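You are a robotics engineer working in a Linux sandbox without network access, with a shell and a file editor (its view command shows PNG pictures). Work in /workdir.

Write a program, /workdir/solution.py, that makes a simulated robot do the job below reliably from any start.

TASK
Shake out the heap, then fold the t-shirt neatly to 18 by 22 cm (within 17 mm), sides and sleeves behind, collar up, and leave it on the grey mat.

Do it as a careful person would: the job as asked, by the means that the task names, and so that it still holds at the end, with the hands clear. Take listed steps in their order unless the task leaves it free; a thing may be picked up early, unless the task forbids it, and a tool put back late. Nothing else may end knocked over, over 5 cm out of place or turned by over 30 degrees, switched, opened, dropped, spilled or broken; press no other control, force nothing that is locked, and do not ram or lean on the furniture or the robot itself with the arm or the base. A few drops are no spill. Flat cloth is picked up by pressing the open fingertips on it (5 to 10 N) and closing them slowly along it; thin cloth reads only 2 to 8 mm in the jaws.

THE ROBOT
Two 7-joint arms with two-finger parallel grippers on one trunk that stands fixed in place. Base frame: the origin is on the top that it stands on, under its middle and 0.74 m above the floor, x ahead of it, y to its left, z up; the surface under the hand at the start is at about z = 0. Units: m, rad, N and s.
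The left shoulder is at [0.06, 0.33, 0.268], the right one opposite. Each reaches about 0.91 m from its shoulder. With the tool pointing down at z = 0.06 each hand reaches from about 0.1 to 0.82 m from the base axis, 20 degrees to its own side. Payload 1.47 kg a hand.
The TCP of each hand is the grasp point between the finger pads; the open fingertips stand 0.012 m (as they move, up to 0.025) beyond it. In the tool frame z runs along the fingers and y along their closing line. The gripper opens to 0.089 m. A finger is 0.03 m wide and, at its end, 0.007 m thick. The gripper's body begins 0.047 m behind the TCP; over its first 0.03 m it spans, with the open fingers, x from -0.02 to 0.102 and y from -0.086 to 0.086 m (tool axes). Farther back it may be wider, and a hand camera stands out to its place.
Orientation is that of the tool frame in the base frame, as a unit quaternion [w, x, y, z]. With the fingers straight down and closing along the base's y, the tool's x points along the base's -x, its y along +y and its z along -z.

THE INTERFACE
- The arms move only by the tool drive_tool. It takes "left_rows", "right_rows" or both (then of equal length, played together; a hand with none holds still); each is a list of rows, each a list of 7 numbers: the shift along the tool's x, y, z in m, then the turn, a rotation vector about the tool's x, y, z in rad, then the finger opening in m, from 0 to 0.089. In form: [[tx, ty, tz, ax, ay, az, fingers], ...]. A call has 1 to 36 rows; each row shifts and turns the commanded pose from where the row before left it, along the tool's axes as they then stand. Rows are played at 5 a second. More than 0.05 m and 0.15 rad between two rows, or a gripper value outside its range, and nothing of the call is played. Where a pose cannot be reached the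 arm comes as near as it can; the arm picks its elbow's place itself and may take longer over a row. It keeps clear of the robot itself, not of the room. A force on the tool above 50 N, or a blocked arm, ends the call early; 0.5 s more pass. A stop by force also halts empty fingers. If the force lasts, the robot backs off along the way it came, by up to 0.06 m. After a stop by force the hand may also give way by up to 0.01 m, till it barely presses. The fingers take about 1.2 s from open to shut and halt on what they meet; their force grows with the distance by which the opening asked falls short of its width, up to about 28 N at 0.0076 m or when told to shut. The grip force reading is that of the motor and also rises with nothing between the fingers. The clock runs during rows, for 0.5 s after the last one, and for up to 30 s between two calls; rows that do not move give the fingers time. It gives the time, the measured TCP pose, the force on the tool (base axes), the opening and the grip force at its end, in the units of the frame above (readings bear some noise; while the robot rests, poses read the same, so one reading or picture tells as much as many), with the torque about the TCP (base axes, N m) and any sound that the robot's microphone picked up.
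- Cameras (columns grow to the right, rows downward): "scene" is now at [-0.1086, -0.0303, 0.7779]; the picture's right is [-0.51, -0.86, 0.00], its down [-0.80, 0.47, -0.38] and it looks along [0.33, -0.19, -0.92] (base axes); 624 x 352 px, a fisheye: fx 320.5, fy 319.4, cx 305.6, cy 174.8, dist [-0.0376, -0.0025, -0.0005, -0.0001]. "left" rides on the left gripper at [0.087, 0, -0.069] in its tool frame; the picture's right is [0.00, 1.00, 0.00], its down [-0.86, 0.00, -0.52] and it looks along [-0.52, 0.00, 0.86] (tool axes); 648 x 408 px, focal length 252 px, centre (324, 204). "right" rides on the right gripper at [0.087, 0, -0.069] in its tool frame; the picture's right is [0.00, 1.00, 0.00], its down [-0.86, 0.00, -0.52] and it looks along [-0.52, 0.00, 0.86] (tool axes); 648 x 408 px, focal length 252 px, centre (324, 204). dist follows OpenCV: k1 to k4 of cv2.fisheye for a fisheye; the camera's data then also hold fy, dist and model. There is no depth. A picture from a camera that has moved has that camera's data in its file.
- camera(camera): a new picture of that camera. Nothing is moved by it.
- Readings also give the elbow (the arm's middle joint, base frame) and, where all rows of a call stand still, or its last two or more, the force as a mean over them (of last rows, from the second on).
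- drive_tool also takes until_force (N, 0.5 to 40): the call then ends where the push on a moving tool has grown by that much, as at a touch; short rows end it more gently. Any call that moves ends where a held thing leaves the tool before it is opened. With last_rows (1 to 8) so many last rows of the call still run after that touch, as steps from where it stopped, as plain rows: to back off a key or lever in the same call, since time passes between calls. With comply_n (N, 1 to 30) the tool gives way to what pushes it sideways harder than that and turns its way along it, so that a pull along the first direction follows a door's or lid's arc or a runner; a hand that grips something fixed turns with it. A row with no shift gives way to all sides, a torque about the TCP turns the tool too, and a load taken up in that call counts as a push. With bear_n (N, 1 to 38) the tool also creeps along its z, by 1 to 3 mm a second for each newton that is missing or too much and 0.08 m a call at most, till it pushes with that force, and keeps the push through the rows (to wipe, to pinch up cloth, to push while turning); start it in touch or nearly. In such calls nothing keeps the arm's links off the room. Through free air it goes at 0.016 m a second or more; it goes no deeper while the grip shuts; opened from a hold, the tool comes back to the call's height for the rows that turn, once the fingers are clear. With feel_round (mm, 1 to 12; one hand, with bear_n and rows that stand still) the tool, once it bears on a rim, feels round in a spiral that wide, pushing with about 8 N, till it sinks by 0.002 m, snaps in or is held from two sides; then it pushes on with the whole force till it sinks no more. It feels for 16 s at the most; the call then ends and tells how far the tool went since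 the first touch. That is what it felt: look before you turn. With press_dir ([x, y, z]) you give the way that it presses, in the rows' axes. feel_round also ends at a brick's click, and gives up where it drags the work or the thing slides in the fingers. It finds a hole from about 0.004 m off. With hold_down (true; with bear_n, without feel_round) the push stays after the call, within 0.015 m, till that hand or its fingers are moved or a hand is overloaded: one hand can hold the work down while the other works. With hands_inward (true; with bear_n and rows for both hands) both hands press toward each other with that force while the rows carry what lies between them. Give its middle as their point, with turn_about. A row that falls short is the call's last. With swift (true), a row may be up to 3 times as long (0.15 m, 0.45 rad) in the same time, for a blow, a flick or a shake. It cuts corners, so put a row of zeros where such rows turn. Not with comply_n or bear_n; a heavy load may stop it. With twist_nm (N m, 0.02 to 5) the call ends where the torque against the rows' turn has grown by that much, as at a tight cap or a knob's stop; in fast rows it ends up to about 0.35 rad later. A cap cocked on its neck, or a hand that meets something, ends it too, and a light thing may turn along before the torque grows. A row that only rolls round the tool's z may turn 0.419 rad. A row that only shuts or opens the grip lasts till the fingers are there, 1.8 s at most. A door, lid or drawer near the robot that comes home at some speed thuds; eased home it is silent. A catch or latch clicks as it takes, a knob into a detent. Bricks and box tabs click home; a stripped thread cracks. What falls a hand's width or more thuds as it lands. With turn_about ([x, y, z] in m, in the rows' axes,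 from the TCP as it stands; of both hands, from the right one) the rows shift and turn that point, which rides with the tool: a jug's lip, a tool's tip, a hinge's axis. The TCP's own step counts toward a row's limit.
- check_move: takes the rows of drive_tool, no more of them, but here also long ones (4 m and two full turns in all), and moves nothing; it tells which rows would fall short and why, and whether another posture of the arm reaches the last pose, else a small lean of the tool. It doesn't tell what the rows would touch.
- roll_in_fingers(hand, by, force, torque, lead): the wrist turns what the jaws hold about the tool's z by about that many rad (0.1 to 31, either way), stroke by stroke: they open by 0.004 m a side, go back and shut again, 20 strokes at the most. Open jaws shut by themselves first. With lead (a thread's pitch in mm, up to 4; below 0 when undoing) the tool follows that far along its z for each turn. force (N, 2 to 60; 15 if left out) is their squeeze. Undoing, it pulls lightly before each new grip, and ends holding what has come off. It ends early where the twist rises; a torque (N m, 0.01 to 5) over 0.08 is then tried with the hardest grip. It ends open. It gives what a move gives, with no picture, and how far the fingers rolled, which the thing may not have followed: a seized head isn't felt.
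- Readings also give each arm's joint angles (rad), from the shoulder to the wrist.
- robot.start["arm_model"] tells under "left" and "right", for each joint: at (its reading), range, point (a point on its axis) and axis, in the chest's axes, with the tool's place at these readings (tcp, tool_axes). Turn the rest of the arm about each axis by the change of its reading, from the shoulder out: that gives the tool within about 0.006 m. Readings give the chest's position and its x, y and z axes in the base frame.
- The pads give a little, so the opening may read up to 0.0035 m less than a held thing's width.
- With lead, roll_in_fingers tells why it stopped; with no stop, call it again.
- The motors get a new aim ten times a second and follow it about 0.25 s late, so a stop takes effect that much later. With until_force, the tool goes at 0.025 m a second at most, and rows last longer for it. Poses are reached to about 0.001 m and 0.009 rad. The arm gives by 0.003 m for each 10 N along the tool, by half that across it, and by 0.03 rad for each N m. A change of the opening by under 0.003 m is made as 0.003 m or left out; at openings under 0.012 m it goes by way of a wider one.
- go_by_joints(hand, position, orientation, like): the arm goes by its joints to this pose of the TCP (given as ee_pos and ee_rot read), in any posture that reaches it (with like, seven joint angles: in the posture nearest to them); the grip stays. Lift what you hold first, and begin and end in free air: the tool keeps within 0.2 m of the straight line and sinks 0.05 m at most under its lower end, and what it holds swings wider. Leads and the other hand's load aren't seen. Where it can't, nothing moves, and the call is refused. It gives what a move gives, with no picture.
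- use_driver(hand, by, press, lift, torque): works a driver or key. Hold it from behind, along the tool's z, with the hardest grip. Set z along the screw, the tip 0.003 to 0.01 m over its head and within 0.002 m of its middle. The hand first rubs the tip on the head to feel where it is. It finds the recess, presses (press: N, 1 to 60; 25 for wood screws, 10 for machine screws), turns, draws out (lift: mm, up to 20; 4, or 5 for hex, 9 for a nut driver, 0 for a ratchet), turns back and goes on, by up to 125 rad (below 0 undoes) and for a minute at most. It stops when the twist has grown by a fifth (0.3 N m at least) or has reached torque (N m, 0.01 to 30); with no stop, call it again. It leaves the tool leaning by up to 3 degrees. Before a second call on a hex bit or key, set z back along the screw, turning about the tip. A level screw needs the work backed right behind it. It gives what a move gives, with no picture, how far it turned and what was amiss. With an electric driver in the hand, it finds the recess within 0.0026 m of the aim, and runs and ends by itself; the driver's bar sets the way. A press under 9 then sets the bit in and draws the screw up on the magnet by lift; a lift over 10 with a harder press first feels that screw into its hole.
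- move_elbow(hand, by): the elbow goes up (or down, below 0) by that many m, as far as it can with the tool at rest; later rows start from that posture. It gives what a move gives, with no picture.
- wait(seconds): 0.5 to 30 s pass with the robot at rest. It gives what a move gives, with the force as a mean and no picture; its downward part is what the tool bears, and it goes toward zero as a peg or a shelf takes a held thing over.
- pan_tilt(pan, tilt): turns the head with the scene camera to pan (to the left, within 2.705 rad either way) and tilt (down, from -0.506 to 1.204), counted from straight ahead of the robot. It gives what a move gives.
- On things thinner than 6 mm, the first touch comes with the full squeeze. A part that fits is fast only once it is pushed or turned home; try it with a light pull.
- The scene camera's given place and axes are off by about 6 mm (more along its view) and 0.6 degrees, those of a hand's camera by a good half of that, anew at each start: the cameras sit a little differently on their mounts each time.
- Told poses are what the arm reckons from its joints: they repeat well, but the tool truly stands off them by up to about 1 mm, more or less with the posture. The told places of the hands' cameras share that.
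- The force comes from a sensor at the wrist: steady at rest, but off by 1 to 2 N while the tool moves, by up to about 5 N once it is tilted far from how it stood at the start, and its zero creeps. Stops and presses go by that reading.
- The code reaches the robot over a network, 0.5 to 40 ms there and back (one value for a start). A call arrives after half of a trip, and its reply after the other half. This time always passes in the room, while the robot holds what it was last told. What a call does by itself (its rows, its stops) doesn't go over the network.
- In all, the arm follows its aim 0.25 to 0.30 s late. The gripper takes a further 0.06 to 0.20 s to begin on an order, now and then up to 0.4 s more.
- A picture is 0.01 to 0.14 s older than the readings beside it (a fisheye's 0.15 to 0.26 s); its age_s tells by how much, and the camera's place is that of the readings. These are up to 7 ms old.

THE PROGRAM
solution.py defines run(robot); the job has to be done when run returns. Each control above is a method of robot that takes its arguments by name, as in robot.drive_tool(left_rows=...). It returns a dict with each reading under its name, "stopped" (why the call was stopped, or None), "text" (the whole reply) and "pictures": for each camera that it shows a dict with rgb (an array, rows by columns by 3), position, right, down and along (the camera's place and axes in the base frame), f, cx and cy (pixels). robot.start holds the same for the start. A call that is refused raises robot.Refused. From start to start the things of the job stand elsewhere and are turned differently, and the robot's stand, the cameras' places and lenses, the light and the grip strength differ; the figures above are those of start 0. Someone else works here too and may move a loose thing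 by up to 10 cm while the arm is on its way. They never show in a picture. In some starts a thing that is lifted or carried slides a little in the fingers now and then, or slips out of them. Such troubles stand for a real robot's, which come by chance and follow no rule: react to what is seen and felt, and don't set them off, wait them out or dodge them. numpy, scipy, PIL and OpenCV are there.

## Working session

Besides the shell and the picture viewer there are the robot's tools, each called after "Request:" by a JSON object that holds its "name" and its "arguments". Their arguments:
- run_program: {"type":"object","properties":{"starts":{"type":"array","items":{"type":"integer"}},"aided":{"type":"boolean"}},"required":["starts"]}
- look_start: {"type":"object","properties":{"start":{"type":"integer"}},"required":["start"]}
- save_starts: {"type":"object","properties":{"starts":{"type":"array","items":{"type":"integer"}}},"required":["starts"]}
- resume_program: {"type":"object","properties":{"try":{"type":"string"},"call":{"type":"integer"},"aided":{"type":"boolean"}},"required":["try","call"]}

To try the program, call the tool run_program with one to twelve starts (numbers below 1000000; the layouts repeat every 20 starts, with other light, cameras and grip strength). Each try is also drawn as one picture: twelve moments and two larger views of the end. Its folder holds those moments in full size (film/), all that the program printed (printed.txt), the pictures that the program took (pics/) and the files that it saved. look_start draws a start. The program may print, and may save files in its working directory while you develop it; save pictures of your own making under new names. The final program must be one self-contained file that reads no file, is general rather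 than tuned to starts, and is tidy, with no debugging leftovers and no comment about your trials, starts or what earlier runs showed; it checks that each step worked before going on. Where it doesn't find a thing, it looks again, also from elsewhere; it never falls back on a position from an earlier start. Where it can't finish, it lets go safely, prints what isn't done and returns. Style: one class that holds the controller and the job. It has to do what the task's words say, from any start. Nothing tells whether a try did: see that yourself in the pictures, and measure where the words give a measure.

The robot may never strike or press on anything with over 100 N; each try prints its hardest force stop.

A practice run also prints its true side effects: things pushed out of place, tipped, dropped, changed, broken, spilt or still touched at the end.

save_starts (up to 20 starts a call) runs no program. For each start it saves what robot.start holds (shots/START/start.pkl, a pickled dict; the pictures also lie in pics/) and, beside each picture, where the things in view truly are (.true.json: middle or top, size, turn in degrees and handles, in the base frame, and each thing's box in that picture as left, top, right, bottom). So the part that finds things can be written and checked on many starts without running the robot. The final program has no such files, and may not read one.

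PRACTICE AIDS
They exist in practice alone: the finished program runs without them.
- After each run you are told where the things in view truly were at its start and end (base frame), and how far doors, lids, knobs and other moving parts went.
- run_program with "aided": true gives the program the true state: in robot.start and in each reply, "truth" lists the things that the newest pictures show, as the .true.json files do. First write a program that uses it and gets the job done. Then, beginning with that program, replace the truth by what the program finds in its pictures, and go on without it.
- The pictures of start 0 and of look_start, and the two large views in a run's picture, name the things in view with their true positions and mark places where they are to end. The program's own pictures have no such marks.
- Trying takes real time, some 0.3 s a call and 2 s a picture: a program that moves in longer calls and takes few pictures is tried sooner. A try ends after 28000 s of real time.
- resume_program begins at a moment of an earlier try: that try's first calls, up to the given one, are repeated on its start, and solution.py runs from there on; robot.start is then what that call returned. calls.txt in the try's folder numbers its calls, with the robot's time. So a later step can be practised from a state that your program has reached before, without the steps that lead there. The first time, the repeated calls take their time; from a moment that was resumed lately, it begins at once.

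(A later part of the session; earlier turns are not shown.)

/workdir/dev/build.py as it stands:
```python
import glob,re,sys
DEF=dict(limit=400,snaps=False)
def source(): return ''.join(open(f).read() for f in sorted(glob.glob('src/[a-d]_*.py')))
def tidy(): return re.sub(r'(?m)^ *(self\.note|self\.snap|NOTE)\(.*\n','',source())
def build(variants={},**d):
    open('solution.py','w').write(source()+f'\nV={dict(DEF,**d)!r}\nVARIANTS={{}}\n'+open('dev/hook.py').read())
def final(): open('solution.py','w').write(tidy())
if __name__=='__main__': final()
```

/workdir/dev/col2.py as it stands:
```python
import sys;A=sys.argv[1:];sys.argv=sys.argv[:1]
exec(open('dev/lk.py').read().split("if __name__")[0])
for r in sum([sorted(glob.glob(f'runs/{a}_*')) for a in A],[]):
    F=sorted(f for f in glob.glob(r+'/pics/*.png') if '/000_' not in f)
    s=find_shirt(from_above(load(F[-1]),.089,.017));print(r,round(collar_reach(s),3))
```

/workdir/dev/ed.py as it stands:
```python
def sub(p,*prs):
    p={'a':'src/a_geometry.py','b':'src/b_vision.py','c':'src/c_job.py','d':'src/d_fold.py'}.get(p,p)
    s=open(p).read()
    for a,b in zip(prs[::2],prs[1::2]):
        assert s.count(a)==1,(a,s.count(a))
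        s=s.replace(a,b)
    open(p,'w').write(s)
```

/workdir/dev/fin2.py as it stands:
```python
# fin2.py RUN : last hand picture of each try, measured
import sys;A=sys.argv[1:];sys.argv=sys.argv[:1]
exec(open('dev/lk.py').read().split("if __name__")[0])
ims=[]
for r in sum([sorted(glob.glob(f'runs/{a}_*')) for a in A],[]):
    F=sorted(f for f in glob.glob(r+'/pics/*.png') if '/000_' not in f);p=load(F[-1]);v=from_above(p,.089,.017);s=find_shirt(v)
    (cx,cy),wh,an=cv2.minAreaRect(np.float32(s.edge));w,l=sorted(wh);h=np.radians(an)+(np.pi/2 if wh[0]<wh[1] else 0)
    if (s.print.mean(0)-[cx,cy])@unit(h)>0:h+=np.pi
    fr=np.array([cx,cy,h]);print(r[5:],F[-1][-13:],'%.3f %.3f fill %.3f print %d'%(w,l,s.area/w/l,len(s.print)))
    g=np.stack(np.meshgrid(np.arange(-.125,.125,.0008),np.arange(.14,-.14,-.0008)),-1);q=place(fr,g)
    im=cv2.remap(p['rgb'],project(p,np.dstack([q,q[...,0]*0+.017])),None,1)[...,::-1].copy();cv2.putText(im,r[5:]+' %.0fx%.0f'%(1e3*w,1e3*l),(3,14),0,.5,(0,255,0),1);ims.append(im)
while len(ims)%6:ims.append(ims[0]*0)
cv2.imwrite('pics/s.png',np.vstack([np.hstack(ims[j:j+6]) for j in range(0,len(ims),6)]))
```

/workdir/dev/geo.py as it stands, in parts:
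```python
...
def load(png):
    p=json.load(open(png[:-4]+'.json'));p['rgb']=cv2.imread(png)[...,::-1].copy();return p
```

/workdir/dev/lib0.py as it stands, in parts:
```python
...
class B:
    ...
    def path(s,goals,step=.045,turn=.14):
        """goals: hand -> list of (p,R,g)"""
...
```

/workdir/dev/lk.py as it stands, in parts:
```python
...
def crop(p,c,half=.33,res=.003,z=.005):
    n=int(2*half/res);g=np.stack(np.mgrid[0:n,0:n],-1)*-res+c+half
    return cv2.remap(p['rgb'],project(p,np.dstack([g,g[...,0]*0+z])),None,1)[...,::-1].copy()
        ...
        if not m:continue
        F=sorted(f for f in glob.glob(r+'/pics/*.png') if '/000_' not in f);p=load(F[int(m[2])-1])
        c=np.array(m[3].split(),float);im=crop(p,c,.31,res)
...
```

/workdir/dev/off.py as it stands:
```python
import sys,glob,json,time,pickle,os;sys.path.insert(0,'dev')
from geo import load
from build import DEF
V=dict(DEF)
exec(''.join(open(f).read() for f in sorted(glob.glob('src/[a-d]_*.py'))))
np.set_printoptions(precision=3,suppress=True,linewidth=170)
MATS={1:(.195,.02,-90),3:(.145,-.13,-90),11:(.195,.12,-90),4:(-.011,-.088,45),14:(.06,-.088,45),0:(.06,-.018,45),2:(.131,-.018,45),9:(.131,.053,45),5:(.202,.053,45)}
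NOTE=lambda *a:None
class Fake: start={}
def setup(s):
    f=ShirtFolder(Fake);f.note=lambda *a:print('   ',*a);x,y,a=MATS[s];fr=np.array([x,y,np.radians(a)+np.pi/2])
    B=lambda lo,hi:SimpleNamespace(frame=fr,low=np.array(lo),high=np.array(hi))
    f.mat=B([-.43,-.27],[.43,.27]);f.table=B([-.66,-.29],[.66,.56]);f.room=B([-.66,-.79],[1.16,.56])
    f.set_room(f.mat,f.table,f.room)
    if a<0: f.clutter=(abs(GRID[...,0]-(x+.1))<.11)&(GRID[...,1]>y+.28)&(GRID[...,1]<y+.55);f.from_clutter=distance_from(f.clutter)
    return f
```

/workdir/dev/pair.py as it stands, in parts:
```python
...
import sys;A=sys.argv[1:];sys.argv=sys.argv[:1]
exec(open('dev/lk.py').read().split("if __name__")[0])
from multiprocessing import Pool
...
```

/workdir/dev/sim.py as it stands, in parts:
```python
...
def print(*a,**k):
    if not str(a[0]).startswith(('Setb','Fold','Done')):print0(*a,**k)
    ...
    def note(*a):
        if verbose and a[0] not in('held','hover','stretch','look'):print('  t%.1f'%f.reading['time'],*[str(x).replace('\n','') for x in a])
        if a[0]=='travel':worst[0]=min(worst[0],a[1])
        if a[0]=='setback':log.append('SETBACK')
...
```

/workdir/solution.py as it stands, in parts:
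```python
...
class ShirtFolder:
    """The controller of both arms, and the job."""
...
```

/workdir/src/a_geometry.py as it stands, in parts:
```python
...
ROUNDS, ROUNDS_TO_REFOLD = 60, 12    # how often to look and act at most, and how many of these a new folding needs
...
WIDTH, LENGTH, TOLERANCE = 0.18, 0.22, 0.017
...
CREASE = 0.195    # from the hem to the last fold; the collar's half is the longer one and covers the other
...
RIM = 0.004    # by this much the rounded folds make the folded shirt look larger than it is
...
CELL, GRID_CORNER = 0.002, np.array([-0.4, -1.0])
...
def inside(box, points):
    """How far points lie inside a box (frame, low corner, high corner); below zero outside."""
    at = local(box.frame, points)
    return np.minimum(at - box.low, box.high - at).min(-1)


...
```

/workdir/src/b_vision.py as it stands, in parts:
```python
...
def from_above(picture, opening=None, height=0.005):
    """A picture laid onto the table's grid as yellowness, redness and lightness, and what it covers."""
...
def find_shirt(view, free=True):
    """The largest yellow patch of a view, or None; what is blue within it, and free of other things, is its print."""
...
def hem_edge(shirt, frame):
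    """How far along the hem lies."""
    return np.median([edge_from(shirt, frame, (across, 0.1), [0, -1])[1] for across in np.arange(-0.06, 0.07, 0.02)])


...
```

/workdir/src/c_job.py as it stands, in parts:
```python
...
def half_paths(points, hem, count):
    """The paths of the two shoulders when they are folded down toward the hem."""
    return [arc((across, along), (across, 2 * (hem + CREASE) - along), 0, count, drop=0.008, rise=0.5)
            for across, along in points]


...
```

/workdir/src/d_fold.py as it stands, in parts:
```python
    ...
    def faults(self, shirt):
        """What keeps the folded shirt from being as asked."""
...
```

View /workdir/pics/s.png

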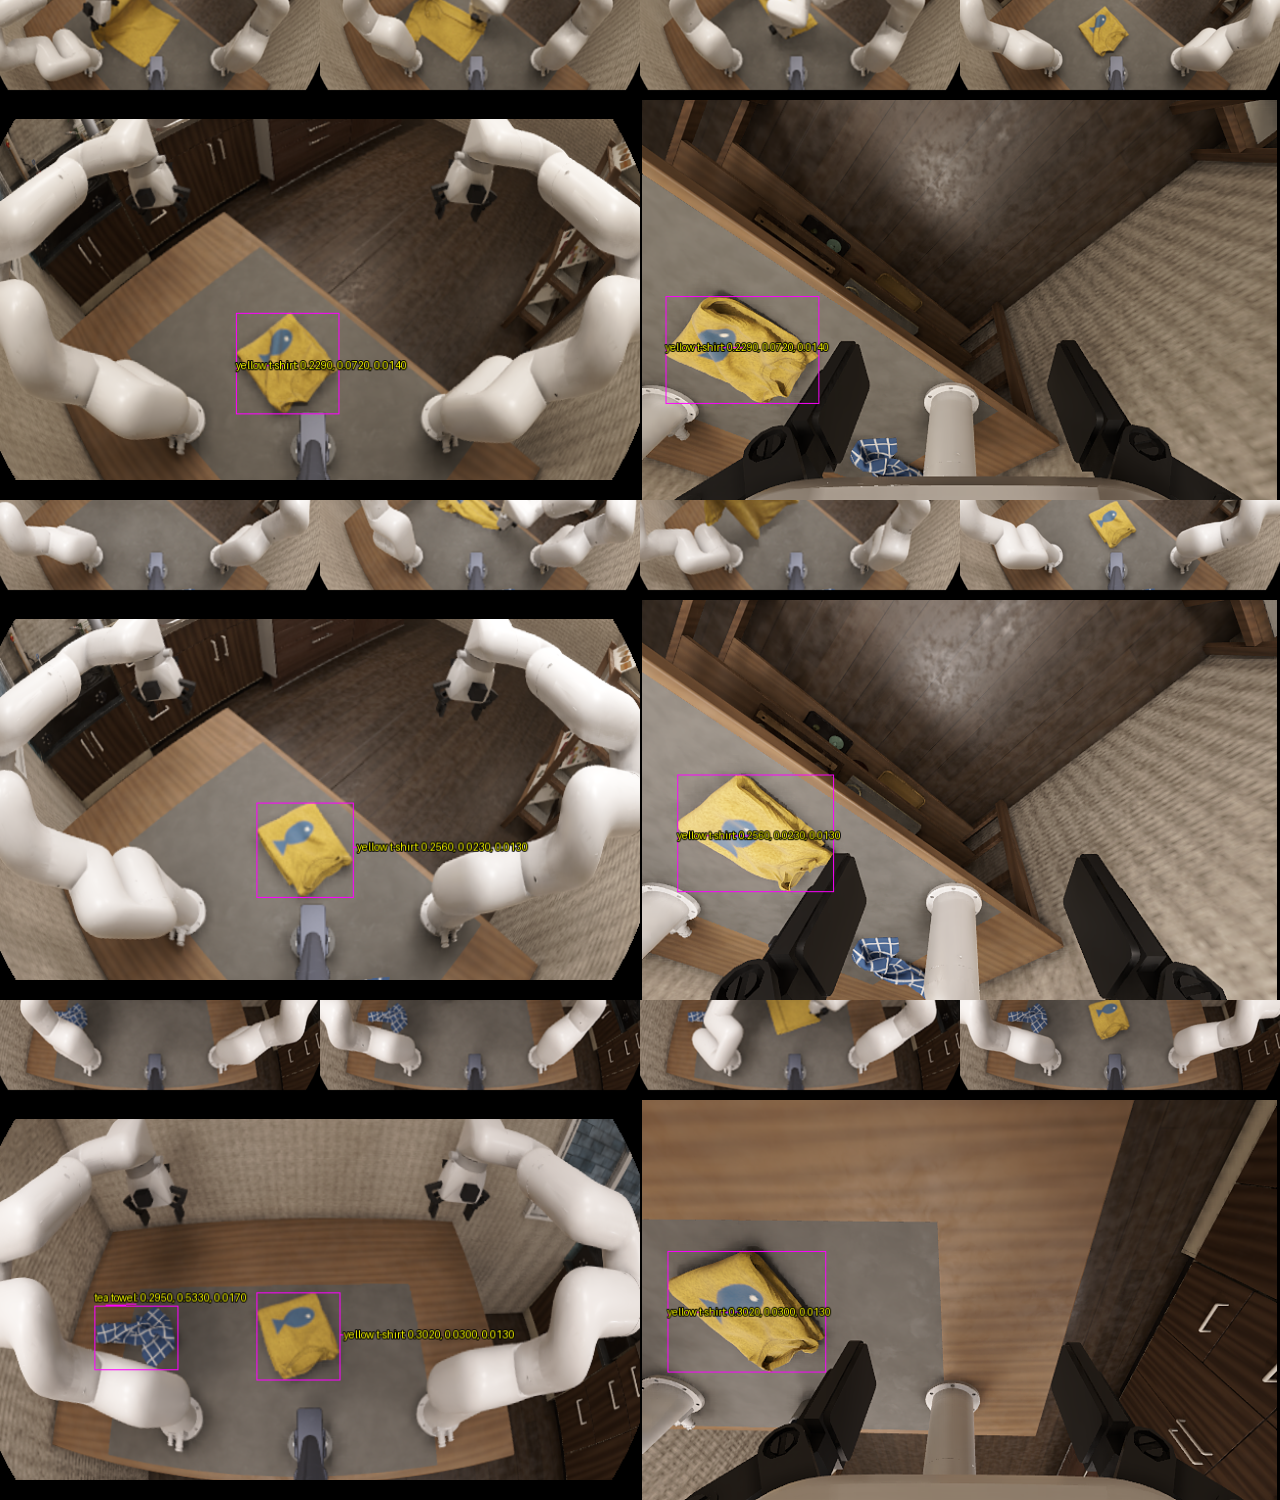

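```bash
cd /workdir; cat dev/hook.py | head -50; for r in runs/033_start126 runs/033_start145 runs/032_start123; do tail -1 $r/log.txt | cut -c1-80; done; grep -h " final " runs/0[23]*/log.txt | awk '{print $(NF-1)}' | sort -n | tr '\n' ' '; grep -n "CREASE" src/*.py; cat dev/sim.py | head -70
```

```text
# ---- dev hook
import time as _time
np.set_printoptions(precision=3, suppress=True, linewidth=250)
_log = []; _trace = []
def _note(self, *a):
    line = 't%.1f r%.0f p%d ' % (self.reading['time'], _time.time() - _t0, self.pics) + ' '.join(
        ('%.4f' % x if isinstance(x, float) else str(x).replace('\n', '')) for x in a)
    if a[0] == 'look' and self.truth:
        line += ' TRUTH ' + str(self.truth)
    _log.append(line)
    open('log.txt', 'w').write('\n'.join(_log) + '\n')
def _snap(self, name, *hands):
    if V['snaps']:
        for camera in hands or ['scene']:
            self.call('camera', camera=camera)
        self.note('snap', name)
_call = ShirtFolder.call
def _call2(self, control, **k):
    if self.reading['time'] > V['limit']:
        self.note('LIMIT'); raise SystemExit
    try:
        r = _call(self, control, **k)
    finally:
        R = self.reading
        if control != 'camera':
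            _trace.append('t%.1f %s n%d ' % (R['time'], control, len(k.get('left_rows') or k.get('right_rows') or [])) + ' | '.join(
                '%s %s el %s q %s f %s' % (h[0], np.array(R[h + '_ee_pos']), np.array(R[h + '_elbow']), np.round(R[h + '_joint angles'], 2), np.array(R[h + '_ft_force']))
                for h in HANDS if h + '_rows' in k or k.get('hand') == h) + ' :: ' + ' '.join(x for x in R.get('text', '').split('\n') if not x.startswith(('left_', 'right_', 'time', 'chest', 'head')))[:400])
            open('trace.txt', 'w').write('\n'.join(_trace) + '\n')
    self.pics += len(r.get('pictures') or {})
    for t in r.get('truth') or []:
        if 'shirt' in t['name']:
            self.truth = {k: v for k, v in t.items() if k not in ('name', 'box')}
    return r
ShirtFolder.note, ShirtFolder.snap, ShirtFolder.call, ShirtFolder.pics, ShirtFolder.truth = _note, _snap, _call2, 0, None
_t0 = _time.time()
def run(robot):
    key = tuple(np.round(robot.start['pictures']['scene']['position'], 4).tolist()) if robot.start.get('pictures') else None
    V.update(VARIANTS.get(key, {}))
    job = ShirtFolder(robot)
    globals()['NOTE'] = job.note
    job.note('V', VARIANTS.get(key))
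    try:
        job.run()
    except SystemExit:
        pass
    except Exception:
        import traceback
t728.4 r5574 p62 end
t361.3 r2906 p31 end
t561.6 r4336 p41 end
37 600 644 712 723 744 752 762 770 773 812 816 822 834 844 847 850 851 851 854 855 864 865 875 877 885 887 891 900 901 901 904 905 914 915 922 922 931 940 944 949 954 954 955 src/a_geometry.py:47:CREASE = 0.195    # from the hem to the last fold; the collar's half is the longer one and covers the other
src/a_geometry.py:143:PACKAGE = np.array([[side * WIDTH / 2, CREASE - back] for side, back in ((-1, LENGTH), (1, LENGTH), (1, 0), (-1, 0))])
src/c_job.py:35:    return [arc((across, along), (across, 2 * (hem + CREASE) - along), 0, count, drop=0.008, rise=0.5)
src/d_fold.py:93:        self.expected = place(self.frame, [[0, CREASE - LENGTH / 2 if HALF in self.folds else 0.21]])[0]
exec(open('dev/mock.py').read().split("def poly_view")[0])
def draw(P,m=None,val=1):
    m=np.zeros(GRID.shape[:2],np.uint8) if m is None else m
    return cv2.fillPoly(m,[np.int32((P-GRID_CORNER)/CELL+.5)[:,::-1]],val)
FISH=np.array([[-.05,.25],[.05,.25],[.05,.3],[-.05,.3]])
print0=print
def print(*a,**k):
    if not str(a[0]).startswith(('Setb','Fold','Done')):print0(*a,**k)
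def trial(layout,seed,verbose=False):
    f=setup(layout);R=f.robot=Robot();f.reading=R.start;f.snap=lambda *a:None;rng=np.random.default_rng(seed);f.random=np.random.default_rng(seed)
    S=SimpleNamespace(kind='strip',frame=None,up=False,hidden=False,folds=[]);log=[];worst=[1]
    def note(*a):
        if verbose and a[0] not in('held','hover','stretch','look'):print('  t%.1f'%f.reading['time'],*[str(x).replace('\n','') for x in a])
        if a[0]=='travel':worst[0]=min(worst[0],a[1])
        if a[0]=='setback':log.append('SETBACK')
    f.note=note;f.note_clutter=lambda *a:None
    heap=place(f.mat.frame,[[.5 if MATS[layout][2]<0 else -.5,.12]])[0]
    if MATS[layout][2]>0: heap=place(f.mat.frame,[[.12,.5]])[0] if 0 else np.array(MATS[layout][:2])+.5*unit(np.pi/4)+.0*unit(3*np.pi/4)
    S.poly=heap+np.array([[.12,0],[.03,.07],[-.08,.08],[-.1,-.05],[.02,-.08]]);f.expected=heap
    def view(*a):
        if S.kind=='strip':m=draw(S.poly)
        elif S.kind=='pack':m=draw(place(S.frame,PACKAGE))
        else:
            P=outline(S.folds)
            if S.kind=='tri':P=P[2:]*[S.k,1]
            if S.kind=='tri':P=np.vstack([P[2:],[[.19,.26]]*np.array([S.k,1])])
            m=draw(place(S.frame,P))
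        red=np.zeros(m.shape,np.float32)
        if S.kind=='pack':red-=2*draw(place(S.frame,FISH-[0,.11]))
        elif S.kind!='strip' and S.up and not S.hidden:red-=2*draw(place(S.frame,FISH))
        return SimpleNamespace(yellow=np.float32(m),red=red,light=red*0,seen=red<1)
    f.view=view
    so,ca=f.shake_out,f.carry
    def jit(fr,s=1):return fr+rng.normal(0,1,3)*[.008,.008,.03]*np.array(s)
    def shake_out(lay):
        so(lay);n=lay.hold.name;L=lay.frame
        if n=='tip':
            if S.kind=='strip':S.tipside=rng.choice([1,-1]);S.tipsl=rng.choice([1,-1])
            else:
                e=local(S.frame,next(iter(lay.start.values()))[:2]);S.tipside=np.sign(e[0])*(-1 if S.up else 1);S.tipsl=1 if e[1]>.2 else -1
            S.kind='strip';S.poly=place(jit(L,2),[[0,0],[.08,.3],[0,.47],[-.08,.35]])
        elif n in('ends','diagonal'):
            if S.kind=='strip':
                tl=1 if norm(lay.start['left'][:2]-S.poly[0])<norm(lay.start['right'][:2]-S.poly[0]) else -1
                S.up=bool(tl*S.tipside>0);k=-tl*S.tipsl
            else:
                e=local(S.frame,np.array([lay.start[h][:2] for h in HANDS]));left=np.sign(e[0,1]-e[1,1]);s=np.sign(e[e[:,1].argmax(),0])
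                k=lay.hold.side*left;S.up^=(k!=s)
            S.hidden=rng.random()<.2;S.kind='tri';S.k=k;S.frame=jit(framed(L,(-.135*k,-.125),-.68*k))
        else:S.kind='flat';S.hidden=False;S.frame=jit(framed(L,(0,lay.hold.depth),np.pi))
        S.folds=[];log.append('%s%d%s'%(n[:2],np.degrees(wrap(L[2]+np.pi*(n=='shoulders'))),'U' if S.up and n!='tip' else ''))
    f.shake_out=shake_out
    fs,fh,dr=f.fold_side,f.fold_in_half,f.drag
    def fold_side(s):
        ok=fs(s);log.append('side%d'%s+'!'*(not ok))
        if ok:S.folds.append(s);S.frame=jit(S.frame,.5)
        return ok
    def half():
        ok=fh();log.append('half'+'!'*(not ok))
        if ok:S.kind='pack'
        return ok
    def drag():
        a=f.frame;ok=dr();d=local(a,framed(f.frame,(0,.21),0)[:2])-[0,.21];log.append('drag(%d,%d,%d)'%(*(100*d),np.degrees(f.frame[2]-a[2]))+'!'*(not ok))
        if ok:S.frame=jit(f.frame,.7)
        return ok
    f.fold_side,f.fold_in_half,f.drag=fold_side,half,drag
    f.get_ready=lambda:None;t=time.time();globals()['ROUNDS']=14;f.run()
    print(layout,seed,'%ds/%ds'%(R.t,time.time()-t),'aligns',R.n,'travel %.3f'%worst[0],' '.join(log),flush=True)
if __name__=='__main__':
    for l in sys.argv[1].split(','):
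```

```bash
cd /workdir && cp -r src dev/src_v7 && python3 - <<'E'
import sys;sys.path.insert(0,'dev')
from ed import sub
sub('c','def half_paths(points, hem, count):','def half_paths(points, line, count):',
 '"""The paths of the two shoulders when they are folded down toward the hem."""','"""The paths of the two shoulders in the fold toward the hem that is made at along = line."""',
 '(across, 2 * (hem + CREASE) - along)','(across, 2 * line - along)',
 '(-0.066, 0.41)], 0, 5)','(-0.066, 0.41)], CREASE, 5)',
 '''        self.hangs, self.folds, self.setbacks = [], [], 0
''','''        self.hangs, self.folds, self.setbacks = [], [], 0
        self.crease = CREASE
''')
sub('b','''def collar_reach(shirt):''','''def folded_size(shirt):
    """The width and the length of the folded shirt."""
    return np.sort(cv2.minAreaRect(np.float32(shirt.edge))[1]) - RIM


def collar_reach(shirt):''')
sub('d','half_paths(points, hem_edge(shirt, frame), 13)','half_paths(points, hem_edge(shirt, frame) + self.crease, 13)',
'''        sides = np.sort(cv2.minAreaRect(np.float32(shirt.edge))[1])
        width, length = sides - RIM
        self.note('final', *sides, shirt.area / sides.prod(), len(shirt.print), inside(self.mat, shirt.edge).min())
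''','''        width, length = folded_size(shirt)
        self.note('final', width, length, len(shirt.print), inside(self.mat, shirt.edge).min())
''',
'shirt.area > 0.89 * sides.prod(),','shirt.area > 0.89 * (width + RIM) * (length + RIM),',
'''"its front isn't up": len(shirt.print) > 200,''','''"its front doesn't lie smooth on top": len(shirt.print) * CELL ** 2 > 0.8 * PRINT_AREA,''',
'''    # ------------------------------------------------------------ the job
''','''    def correct_crease(self, shirt):
        """Shifts the last fold, for the next folding, by half of what this one's length is off."""
        error = folded_size(shirt)[1] - LENGTH
        if abs(error) < 2 * TOLERANCE:
            self.crease = np.clip(self.crease + error / 2, CREASE - 0.012, CREASE + 0.012)

    # ------------------------------------------------------------ the job
''',
'''                    print("Folding anew:", faults)
''','''                    print("Folding anew:", faults)
                    self.correct_crease(shirt)
''')
sub('a','ROUNDS, ROUNDS_TO_REFOLD = 60, 12','ROUNDS, ROUNDS_TO_REFOLD = 80, 16',
'COLLAR_REACH = 0.128','PRINT_AREA = 0.0035    # of the print on the chest; a crease across the front hides part of it\nCOLLAR_REACH = 0.128')
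E
cat > dev/prn.py <<'E'
# every finished package, by the area of its print
import sys;sys.argv=sys.argv[:1]
exec(open('dev/lk.py').read().split("if __name__")[0])
R=[];J=setup(1);J.note=J.snap=lambda *a:None;J.mat=J.room=SimpleNamespace(frame=np.zeros(3),low=np.full(2,-2.),high=np.full(2,2.))
for r in sorted(glob.glob('runs/03[0-48]_*')+glob.glob('runs/02*')):
    F=sorted(f for f in glob.glob(r+'/pics/*.png') if '/000_' not in f);P=[]
    if os.path.exists(r+'/log.txt'):
        for l in open(r+'/log.txt'):
            w=l.split()
            if len(w)<5:continue
            if w[3]=='look':n=int(w[2][1:])
            if w[3]=='final':P.append(F[n-1])
    elif '166' not in r and F:P=[F[-1]]
    else:P=[f for f in F if os.path.basename(f)[:4] in('323_','481_','866_')]
    for f in P:
        p=load(f);s=find_shirt(from_above(p,.089,.017));im=crop(p,s.middle,.16,.0015,.017)
        cv2.putText(im,r[5:].replace('start','')+' %d'%len(s.print),(3,14),0,.5,(0,0,255),1);R.append((len(s.print),im,r[5:],J.faults(s)))
        if r[5:8]=='038':
            J.crease=CREASE;J.correct_crease(s);print(r[5:],J.faults(s),round(J.crease,4))
R.sort(key=lambda r:r[0]);print(len(R),[r[0] for r in R]);ims=[r[1] for r in R[:18]]
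cv2.imwrite('pics/s.png',np.vstack([np.hstack(ims[j:j+6]) for j in range(0,18,6)]))
E
python3 dev/prn.py &
sed 's/f.get_ready=lambda:None;/f.get_ready=lambda:None;f.crease=CREASE-.012;/' dev/sim.py > dev/sim_c.py
for l in 14,3 4,1 5,11 0,9; do OMP_NUM_THREADS=1 python3 dev/sim_c.py $l 0 & done; wait
```

```text
038_start163 [] 0.195
038_start164 [] 0.1988
038_start165 [] 0.2
038_start166 ['it measures 17.8 by 19.7 cm'] 0.1836
038_start166 ['it measures 18.1 by 20.6 cm'] 0.188
038_start166 ['it measures 17.8 by 19.7 cm'] 0.1835
038_start167 [] 0.198
038_start168 [] 0.1888
038_start169 [] 0.1942
038_start170 [] 0.1928
038_start171 [] 0.1905
038_start172 [] 0.1927
038_start173 ["its front doesn't lie smooth on top"] 0.1915
038_start174 [] 0.1924
70 [633, 712, 730, 734, 744, 768, 795, 800, 800, 812, 814, 826, 836, 840, 850, 860, 865, 865, 869, 870, 870, 870, 871, 874, 875, 876, 877, 878, 878, 879, 882, 883, 887, 888, 891, 895, 897, 898, 899, 900, 900, 901, 904, 905, 906, 907, 907, 913, 914, 915, 916, 920, 922, 927, 927, 928, 929, 930, 935, 937, 948, 951, 954, 955, 957, 959, 969, 978, 987, 1002]
14 0 165s/43s aligns 12 travel -0.009 ti-145 en-14 sh38 side1 side-1 drag(7,4,-14) half
5 0 172s/44s aligns 15 travel 0.003 ti-143 en-15 sh38 side1 drag(7,1,-15) side-1 half
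0 0 167s/44s aligns 6 travel 0.006 ti-140 en-8 sh53 side1 drag(7,1,-15) side-1 drag(2,1,-5) half
4 0 186s/45s aligns 7 travel -0.001 ti-139 en-10 sh52 side1 drag(8,1,-17) side-1 drag(2,0,-3) half! drag(-2,0,-3) half
3 0 172s/20s aligns 10 travel -0.003 ti-119 en5 sh-18 side-1 drag(-7,-2,6) side1 half
11 0 182s/21s aligns 0 travel 0.031 ti30 en0U ti-151 en0 sh1 side-1 side1 half
1 0 189s/20s aligns 0 travel 0.025 ti30 en2U ti-155 en11 sh-12 side-1 side1 half
9 0 168s/31s aligns 7 travel 0.003 ti-141 en-7 sh52 side1 drag(7,2,-14) side-1 drag(3,0,-5) half
```

View /workdir/pics/s.png

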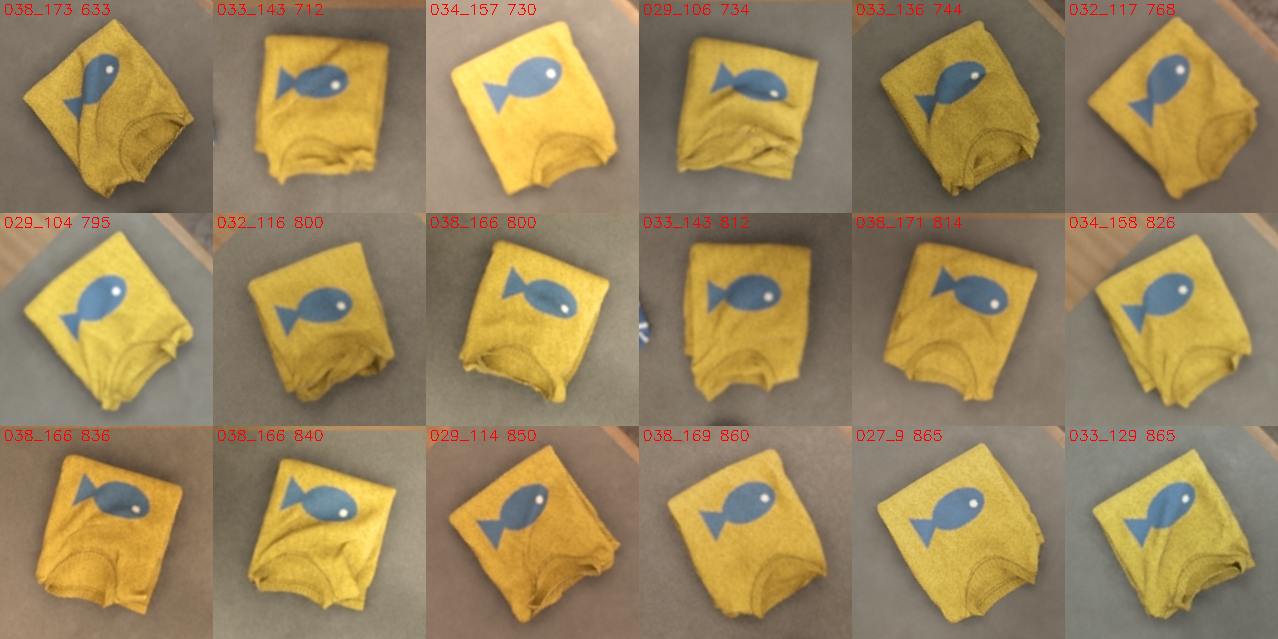

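```bash
cd /workdir && sed -i 's/> 0.8 \* PRINT_AREA/> 0.76 * PRINT_AREA/' src/d_fold.py && python3 dev/build.py && cp solution.py dev/solution_final.py && diff dev/solution_038.py solution.py; awk 'length>120' solution.py; cat >> solution.py <<'E'


# practice stopwatch
import time
_began, _call = time.time(), ShirtFolder.call


class _TimeUp(BaseException):
    pass


def _timed(self, control, **arguments):
    if time.time() - _began > 7700:
        raise _TimeUp
    return _call(self, control, **arguments)


ShirtFolder.call = _timed


def run(robot):
    try:
        ShirtFolder(robot).run()
    except _TimeUp:
        print("Not done: cut off by the practice stopwatch.")
E
python3 -c "import solution"
```

```text
38c38
< ROUNDS, ROUNDS_TO_REFOLD = 60, 12    # how often to look and act at most, and how many of these a new folding needs
---
> ROUNDS, ROUNDS_TO_REFOLD = 80, 16    # how often to look and act at most, and how many of these a new folding needs
47a48
> PRINT_AREA = 0.0035    # of the print on the chest; a crease across the front hides part of it
377a379,383
> def folded_size(shirt):
>     """The width and the length of the folded shirt."""
>     return np.sort(cv2.minAreaRect(np.float32(shirt.edge))[1]) - RIM
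> 
> 
498,500c504,506
< def half_paths(points, hem, count):
<     """The paths of the two shoulders when they are folded down toward the hem."""
<     return [arc((across, along), (across, 2 * (hem + CREASE) - along), 0, count, drop=0.008, rise=0.5)
---
> def half_paths(points, line, count):
>     """The paths of the two shoulders in the fold toward the hem that is made at along = line."""
>     return [arc((across, along), (across, 2 * line - along), 0, count, drop=0.008, rise=0.5)
512c518
<         return half_paths([(0.066, 0.41), (-0.066, 0.41)], 0, 5)
---
>         return half_paths([(0.066, 0.41), (-0.066, 0.41)], CREASE, 5)
574a581
>         self.crease = CREASE
1160c1167
<         paths = half_paths(points, hem_edge(shirt, frame), 13)
---
>         paths = half_paths(points, hem_edge(shirt, frame) + self.crease, 13)
1204,1205c1211
<         sides = np.sort(cv2.minAreaRect(np.float32(shirt.edge))[1])
<         width, length = sides - RIM
---
>         width, length = folded_size(shirt)
1208,1209c1214,1215
<                   "its layers lie askew": shirt.area > 0.89 * sides.prod(),
<                   "its front isn't up": len(shirt.print) > 200,
---
>                   "its layers lie askew": shirt.area > 0.89 * (width + RIM) * (length + RIM),
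>                   "its front doesn't lie smooth on top": len(shirt.print) * CELL ** 2 > 0.76 * PRINT_AREA,
1213a1220,1225
>     def correct_crease(self, shirt):
>         """Shifts the last fold, for the next folding, by half of what this one's length is off."""
>         error = folded_size(shirt)[1] - LENGTH
>         if abs(error) < 2 * TOLERANCE:
>             self.crease = np.clip(self.crease + error / 2, CREASE - 0.012, CREASE + 0.012)
> 
1291a1304
>                     self.correct_crease(shirt)
```

Request:
{"name": "run_program", "arguments": {"starts": [175,176,177,178]}}

```text
start 175: the program ran to its end; ended at 303 s after 148 calls; force stops 0; side effects: none; picture: runs/039_start175/film.png
truly, at the start (base frame, m): grey mat top [0.131, 0.053, 0.0], turned 45.0 degrees; yellow t-shirt middle [0.416, 0.544, 0.032], its own corners (two of the hem, then the upper outer ends) [[0.353, 0.496, 0.001], [0.409, 0.543, 0.001], [0.511, 0.487, 0.001], [0.329, 0.578, 0.001]], the middle of its top edge [0.5, 0.57, 0.005], 20% lying open
truly, at the end (base frame, m): grey mat top [0.131, 0.053, 0.0], turned 45.0 degrees; yellow t-shirt middle [0.284, 0.019, 0.013], its own corners (two of the hem, then the upper outer ends) [[0.231, -0.046, 0.01], [0.211, 0.0, 0.008], [0.275, -0.033, 0.01], [0.246, 0.028, 0.017]], the middle of its top edge [0.19, -0.048, 0.002], 27% lying open
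Done.

start 176: the program ran to its end; ended at 470 s after 233 calls; force stops 0; side effects: none; picture: runs/039_start176/film.png
truly, at the start (base frame, m): grey mat top [0.06, -0.088, 0.0], turned 45.0 degrees; yellow t-shirt middle [0.359, 0.391, 0.032], its own corners (two of the hem, then the upper outer ends) [[0.304, 0.333, 0.001], [0.353, 0.388, 0.001], [0.462, 0.349, 0.001], [0.268, 0.411, 0.001]], the middle of its top edge [0.438, 0.429, 0.005], 21% lying open
truly, at the end (base frame, m): grey mat top [0.06, -0.088, 0.0], turned 45.0 degrees; yellow t-shirt middle [0.288, 0.004, 0.013], its own corners (two of the hem, then the upper outer ends) [[0.232, -0.046, 0.009], [0.217, 0.003, 0.013], [0.281, -0.048, 0.009], [0.239, 0.013, 0.015]], the middle of its top edge [0.175, -0.04, 0.002], 28% lying open
Done.

start 177: the program ran to its end; ended at 297 s after 144 calls; force stops 0; side effects: none; picture: runs/039_start177/film.png
truly, at the start (base frame, m): grey mat top [0.131, -0.018, 0.0], turned 45.0 degrees; yellow t-shirt middle [0.39, 0.45, 0.032], its own corners (two of the hem, then the upper outer ends) [[0.331, 0.397, 0.001], [0.384, 0.448, 0.001], [0.49, 0.4, 0.001], [0.301, 0.477, 0.001]], the middle of its top edge [0.472, 0.482, 0.005], 20% lying open
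truly, at the end (base frame, m): grey mat top [0.131, -0.018, 0.0], turned 45.0 degrees; yellow t-shirt middle [0.268, -0.002, 0.012], its own corners (two of the hem, then the upper outer ends) [[0.223, -0.06, 0.01], [0.193, -0.025, 0.01], [0.279, -0.063, 0.009], [0.209, 0.007, 0.014]], the middle of its top edge [0.164, -0.068, 0.002], 28% lying open
Done.

start 178: the program ran to its end; ended at 347 s after 165 calls; force stops 0; side effects: none; picture: runs/039_start178/film.png
truly, at the start (base frame, m): grey mat top [-0.011, -0.088, 0.0], turned 45.0 degrees; yellow t-shirt middle [0.335, 0.353, 0.032], its own corners (two of the hem, then the upper outer ends) [[0.275, 0.3, 0.001], [0.328, 0.351, 0.001], [0.434, 0.303, 0.001], [0.245, 0.381, 0.001]], the middle of its top edge [0.416, 0.385, 0.005], 20% lying open
truly, at the end (base frame, m): grey mat top [-0.011, -0.088, 0.0], turned 45.0 degrees; yellow t-shirt middle [0.248, 0.04, 0.013], its own corners (two of the hem, then the upper outer ends) [[0.198, -0.024, 0.009], [0.177, 0.011, 0.009], [0.252, -0.019, 0.009], [0.193, 0.072, 0.015]], the middle of its top edge [0.152, -0.028, 0.016], 27% lying open
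Done.
```

```bash
cd /workdir && cp dev/solution_final.py solution.py && python3 dev/fin2.py 039; python3 dev/col2.py 039; diff solution.py runs/039_start175/solution.py | head -8; grep -c "Setback: stopped" runs/038_start*/printed.txt; tail -5 solution.py; python3 -m pyflakes solution.py; grep -n "open(\|import " solution.py
```

```text
039_start175 174_right.png 0.183 0.221 fill 0.929 print 850
039_start176 267_right.png 0.186 0.224 fill 0.933 print 858
039_start177 170_right.png 0.185 0.233 fill 0.918 print 899
039_start178 194_right.png 0.184 0.227 fill 0.914 print 887
runs/039_start175 0.143
runs/039_start176 0.14
runs/039_start177 0.145
runs/039_start178 0.142
1318a1319,1343
> 
> 
> # practice stopwatch
> import time
> _began, _call = time.time(), ShirtFolder.call
> 
> 
runs/038_start163/printed.txt:2
runs/038_start164/printed.txt:0
runs/038_start165/printed.txt:0
runs/038_start166/printed.txt:1
runs/038_start167/printed.txt:0
runs/038_start168/printed.txt:2
runs/038_start169/printed.txt:2
runs/038_start170/printed.txt:0
runs/038_start171/printed.txt:0
runs/038_start172/printed.txt:0
runs/038_start173/printed.txt:0
runs/038_start174/printed.txt:2
        print("Not done: the shirt isn't folded as asked.")


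def run(robot):
    ShirtFolder(robot).run()
11:import contextlib
12:import itertools
13:from types import SimpleNamespace
15:import cv2
16:import numpy as np
17:from scipy import ndimage, optimize
18:from scipy.spatial.transform import Rotation
python3.13: No module named pyflakes
```

View /workdir/pics/s.png

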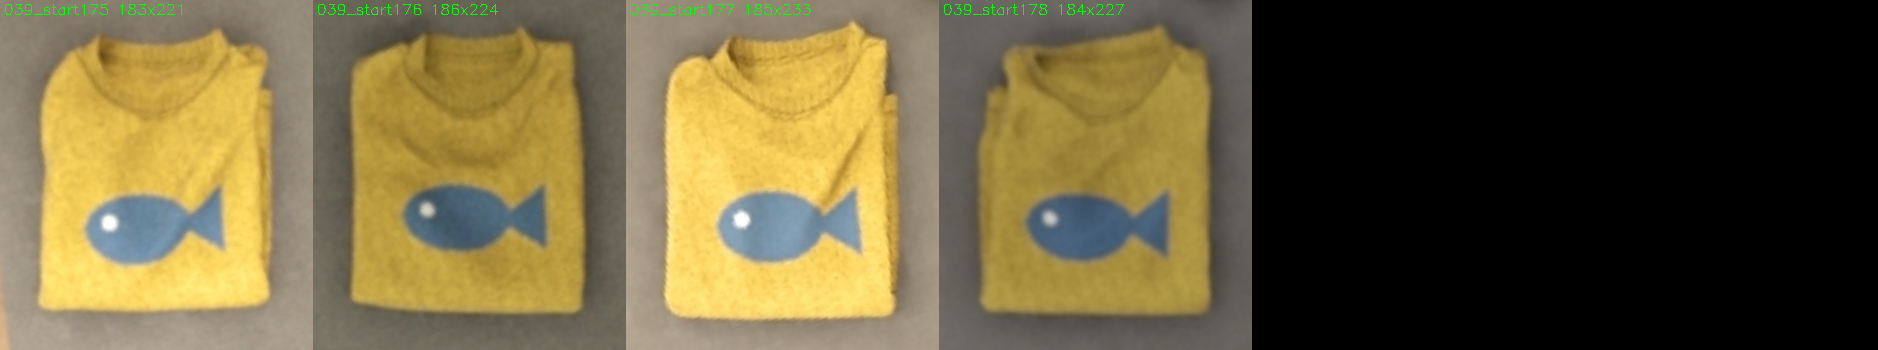

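```bash
cd /workdir && cp dev/solution_final.py solution.py && cat >> solution.py <<'E'


# experiment: one folding with the last fold shifted as far as the correction goes
import time
_began, _call = time.time(), ShirtFolder.call


class _Over(BaseException):
    pass


def _timed(self, control, **arguments):
    if time.time() - _began > 4000:
        raise _Over("cut off by the practice stopwatch")
    return _call(self, control, **arguments)


def _report(self, shirt):
    raise _Over(f"size {folded_size(shirt)}, faults {_faults(self, shirt)}")


_faults = ShirtFolder.faults
ShirtFolder.call, ShirtFolder.faults = _timed, _report


def run(robot):
    job = ShirtFolder(robot)
    job.crease = CREASE - 0.012
    try:
        job.run()
    except _Over as over:
        print("Experiment:", over)
E
python3 -c "import solution"
```

```text
(no output)
```

Request:
{"name": "run_program", "arguments": {"starts": [164,171,172,175,177,178], "aided": true}}

```text
start 164: the program ran to its end; ended at 301 s after 144 calls; force stops 0; side effects: none; picture: runs/040_start164/film.png
truly, at the start (base frame, m): grey mat top [-0.011, -0.088, 0.0], turned 45.0 degrees; yellow t-shirt middle [0.323, 0.336, 0.032], its own corners (two of the hem, then the upper outer ends) [[0.264, 0.284, 0.001], [0.317, 0.334, 0.001], [0.422, 0.285, 0.001], [0.234, 0.364, 0.001]], the middle of its top edge [0.405, 0.367, 0.005], 21% lying open
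truly, at the end (base frame, m): grey mat top [-0.011, -0.088, 0.0], turned 45.0 degrees; yellow t-shirt middle [0.265, 0.019, 0.013], its own corners (two of the hem, then the upper outer ends) [[0.223, -0.033, 0.011], [0.195, 0.003, 0.009], [0.263, -0.038, 0.019], [0.212, 0.042, 0.014]], the middle of its top edge [0.169, -0.05, 0.002], 28% lying open
Experiment: size [0.17458538 0.2241068 ], faults []

start 171: the program ran to its end; ended at 348 s after 161 calls; force stops 0; side effects: none; picture: runs/040_start171/film.png
truly, at the start (base frame, m): grey mat top [0.195, 0.12, 0.0], turned -90.0 degrees; yellow t-shirt middle [0.312, -0.377, 0.032], its own corners (two of the hem, then the upper outer ends) [[0.32, -0.298, 0.001], [0.315, -0.371, 0.001], [0.205, -0.407, 0.001], [0.396, -0.336, 0.001]], the middle of its top edge [0.273, -0.455, 0.005], 21% lying open
truly, at the end (base frame, m): grey mat top [0.195, 0.12, 0.0], turned -90.0 degrees; yellow t-shirt middle [0.297, -0.037, 0.013], its own corners (two of the hem, then the upper outer ends) [[0.214, -0.044, 0.008], [0.236, 0.013, 0.01], [0.262, -0.078, 0.022], [0.279, 0.013, 0.01]], the middle of its top edge [0.176, -0.005, 0.002], 28% lying open
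Experiment: size [0.18311415 0.22068011], faults []

start 172: the program ran to its end; ended at 469 s after 227 calls; force stops 0; side effects: none; picture: runs/040_start172/film.png
truly, at the start (base frame, m): grey mat top [0.195, 0.12, 0.0], turned -90.0 degrees; yellow t-shirt middle [0.339, -0.37, 0.032], its own corners (two of the hem, then the upper outer ends) [[0.337, -0.291, 0.001], [0.342, -0.364, 0.001], [0.237, -0.414, 0.001], [0.418, -0.319, 0.001]], the middle of its top edge [0.311, -0.453, 0.005], 20% lying open
truly, at the end (base frame, m): grey mat top [0.195, 0.12, 0.0], turned -90.0 degrees; yellow t-shirt middle [0.277, 0.013, 0.014], its own corners (two of the hem, then the upper outer ends) [[0.222, -0.038, 0.008], [0.21, 0.021, 0.011], [0.258, 0.004, 0.01], [0.253, 0.042, 0.015]], the middle of its top edge [0.166, -0.012, 0.003], 27% lying open; tea towel middle [0.295, 0.533, 0.017], its own corners [[0.334, 0.661, 0.001], [0.306, 0.568, 0.001], [0.186, 0.441, 0.001], [0.399, 0.477, 0.001]], 30% lying open
Experiment: size [0.18145832 0.22201493], faults ['its layers lie askew']

start 175: the program ran to its end; ended at 344 s after 170 calls; force stops 0; side effects: none; picture: runs/040_start175/film.png
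truly, at the start (base frame, m): grey mat top [0.131, 0.053, 0.0], turned 45.0 degrees; yellow t-shirt middle [0.416, 0.544, 0.032], its own corners (two of the hem, then the upper outer ends) [[0.353, 0.496, 0.001], [0.409, 0.543, 0.001], [0.511, 0.487, 0.001], [0.329, 0.578, 0.001]], the middle of its top edge [0.5, 0.57, 0.005], 20% lying open
truly, at the end (base frame, m): grey mat top [0.131, 0.053, 0.0], turned 45.0 degrees; yellow t-shirt middle [0.26, 0.025, 0.012], its own corners (two of the hem, then the upper outer ends) [[0.224, -0.036, 0.008], [0.184, 0.017, 0.008], [0.243, -0.014, 0.005], [0.219, 0.031, 0.012]], the middle of its top edge [0.174, -0.044, 0.002], 28% lying open
Experiment: size [0.18371769 0.21936489], faults []

start 177: the program ran to its end; ended at 298 s after 142 calls; force stops 0; side effects: none; picture: runs/040_start177/film.png
truly, at the start (base frame, m): grey mat top [0.131, -0.018, 0.0], turned 45.0 degrees; yellow t-shirt middle [0.39, 0.45, 0.032], its own corners (two of the hem, then the upper outer ends) [[0.331, 0.397, 0.001], [0.384, 0.448, 0.001], [0.49, 0.4, 0.001], [0.301, 0.477, 0.001]], the middle of its top edge [0.472, 0.482, 0.005], 20% lying open
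truly, at the end (base frame, m): grey mat top [0.131, -0.018, 0.0], turned 45.0 degrees; yellow t-shirt middle [0.245, 0.044, 0.013], its own corners (two of the hem, then the upper outer ends) [[0.196, -0.002, 0.008], [0.162, 0.034, 0.008], [0.25, -0.025, 0.009], [0.198, 0.075, 0.013]], the middle of its top edge [0.136, 0.002, 0.002], 27% lying open
Experiment: size [0.18114635 0.22676232], faults []

start 178: the program ran to its end; ended at 343 s after 165 calls; force stops 0; side effects: none; picture: runs/040_start178/film.png
truly, at the start (base frame, m): grey mat top [-0.011, -0.088, 0.0], turned 45.0 degrees; yellow t-shirt middle [0.335, 0.353, 0.032], its own corners (two of the hem, then the upper outer ends) [[0.275, 0.3, 0.001], [0.328, 0.351, 0.001], [0.434, 0.303, 0.001], [0.245, 0.381, 0.001]], the middle of its top edge [0.416, 0.385, 0.005], 20% lying open
truly, at the end (base frame, m): grey mat top [-0.011, -0.088, 0.0], turned 45.0 degrees; yellow t-shirt middle [0.257, 0.014, 0.013], its own corners (two of the hem, then the upper outer ends) [[0.234, -0.04, 0.008], [0.192, 0.01, 0.009], [0.238, -0.05, 0.006], [0.213, 0.026, 0.027]], the middle of its top edge [0.163, -0.045, 0.002], 28% lying open
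Experiment: size [0.1806392  0.22824507], faults ["its collar doesn't lie flat on top"]
```

```bash
cd /workdir && cp dev/solution_final.py solution.py && python3 - <<'E'
import ast
a=open('solution.py').read();b=open('runs/039_start175/solution.py').read()
print('same as tried, without the stopwatch:',b.startswith(a) and b[len(a):].lstrip().startswith('# practice stopwatch'))
ast.parse(a);import solution;print(solution.run,solution.ROUNDS)
print([w for w in('stopwatch','Experiment','self.note(','self.snap(','NOTE(','truth','open(','import time') if w in a])
E
tail -6 solution.py
```

```text
same as tried, without the stopwatch: True
<function run at 0x7f685720ad40> 80
[]
        self.let_go()
        print("Not done: the shirt isn't folded as asked.")


def run(robot):
    ShirtFolder(robot).run()
```

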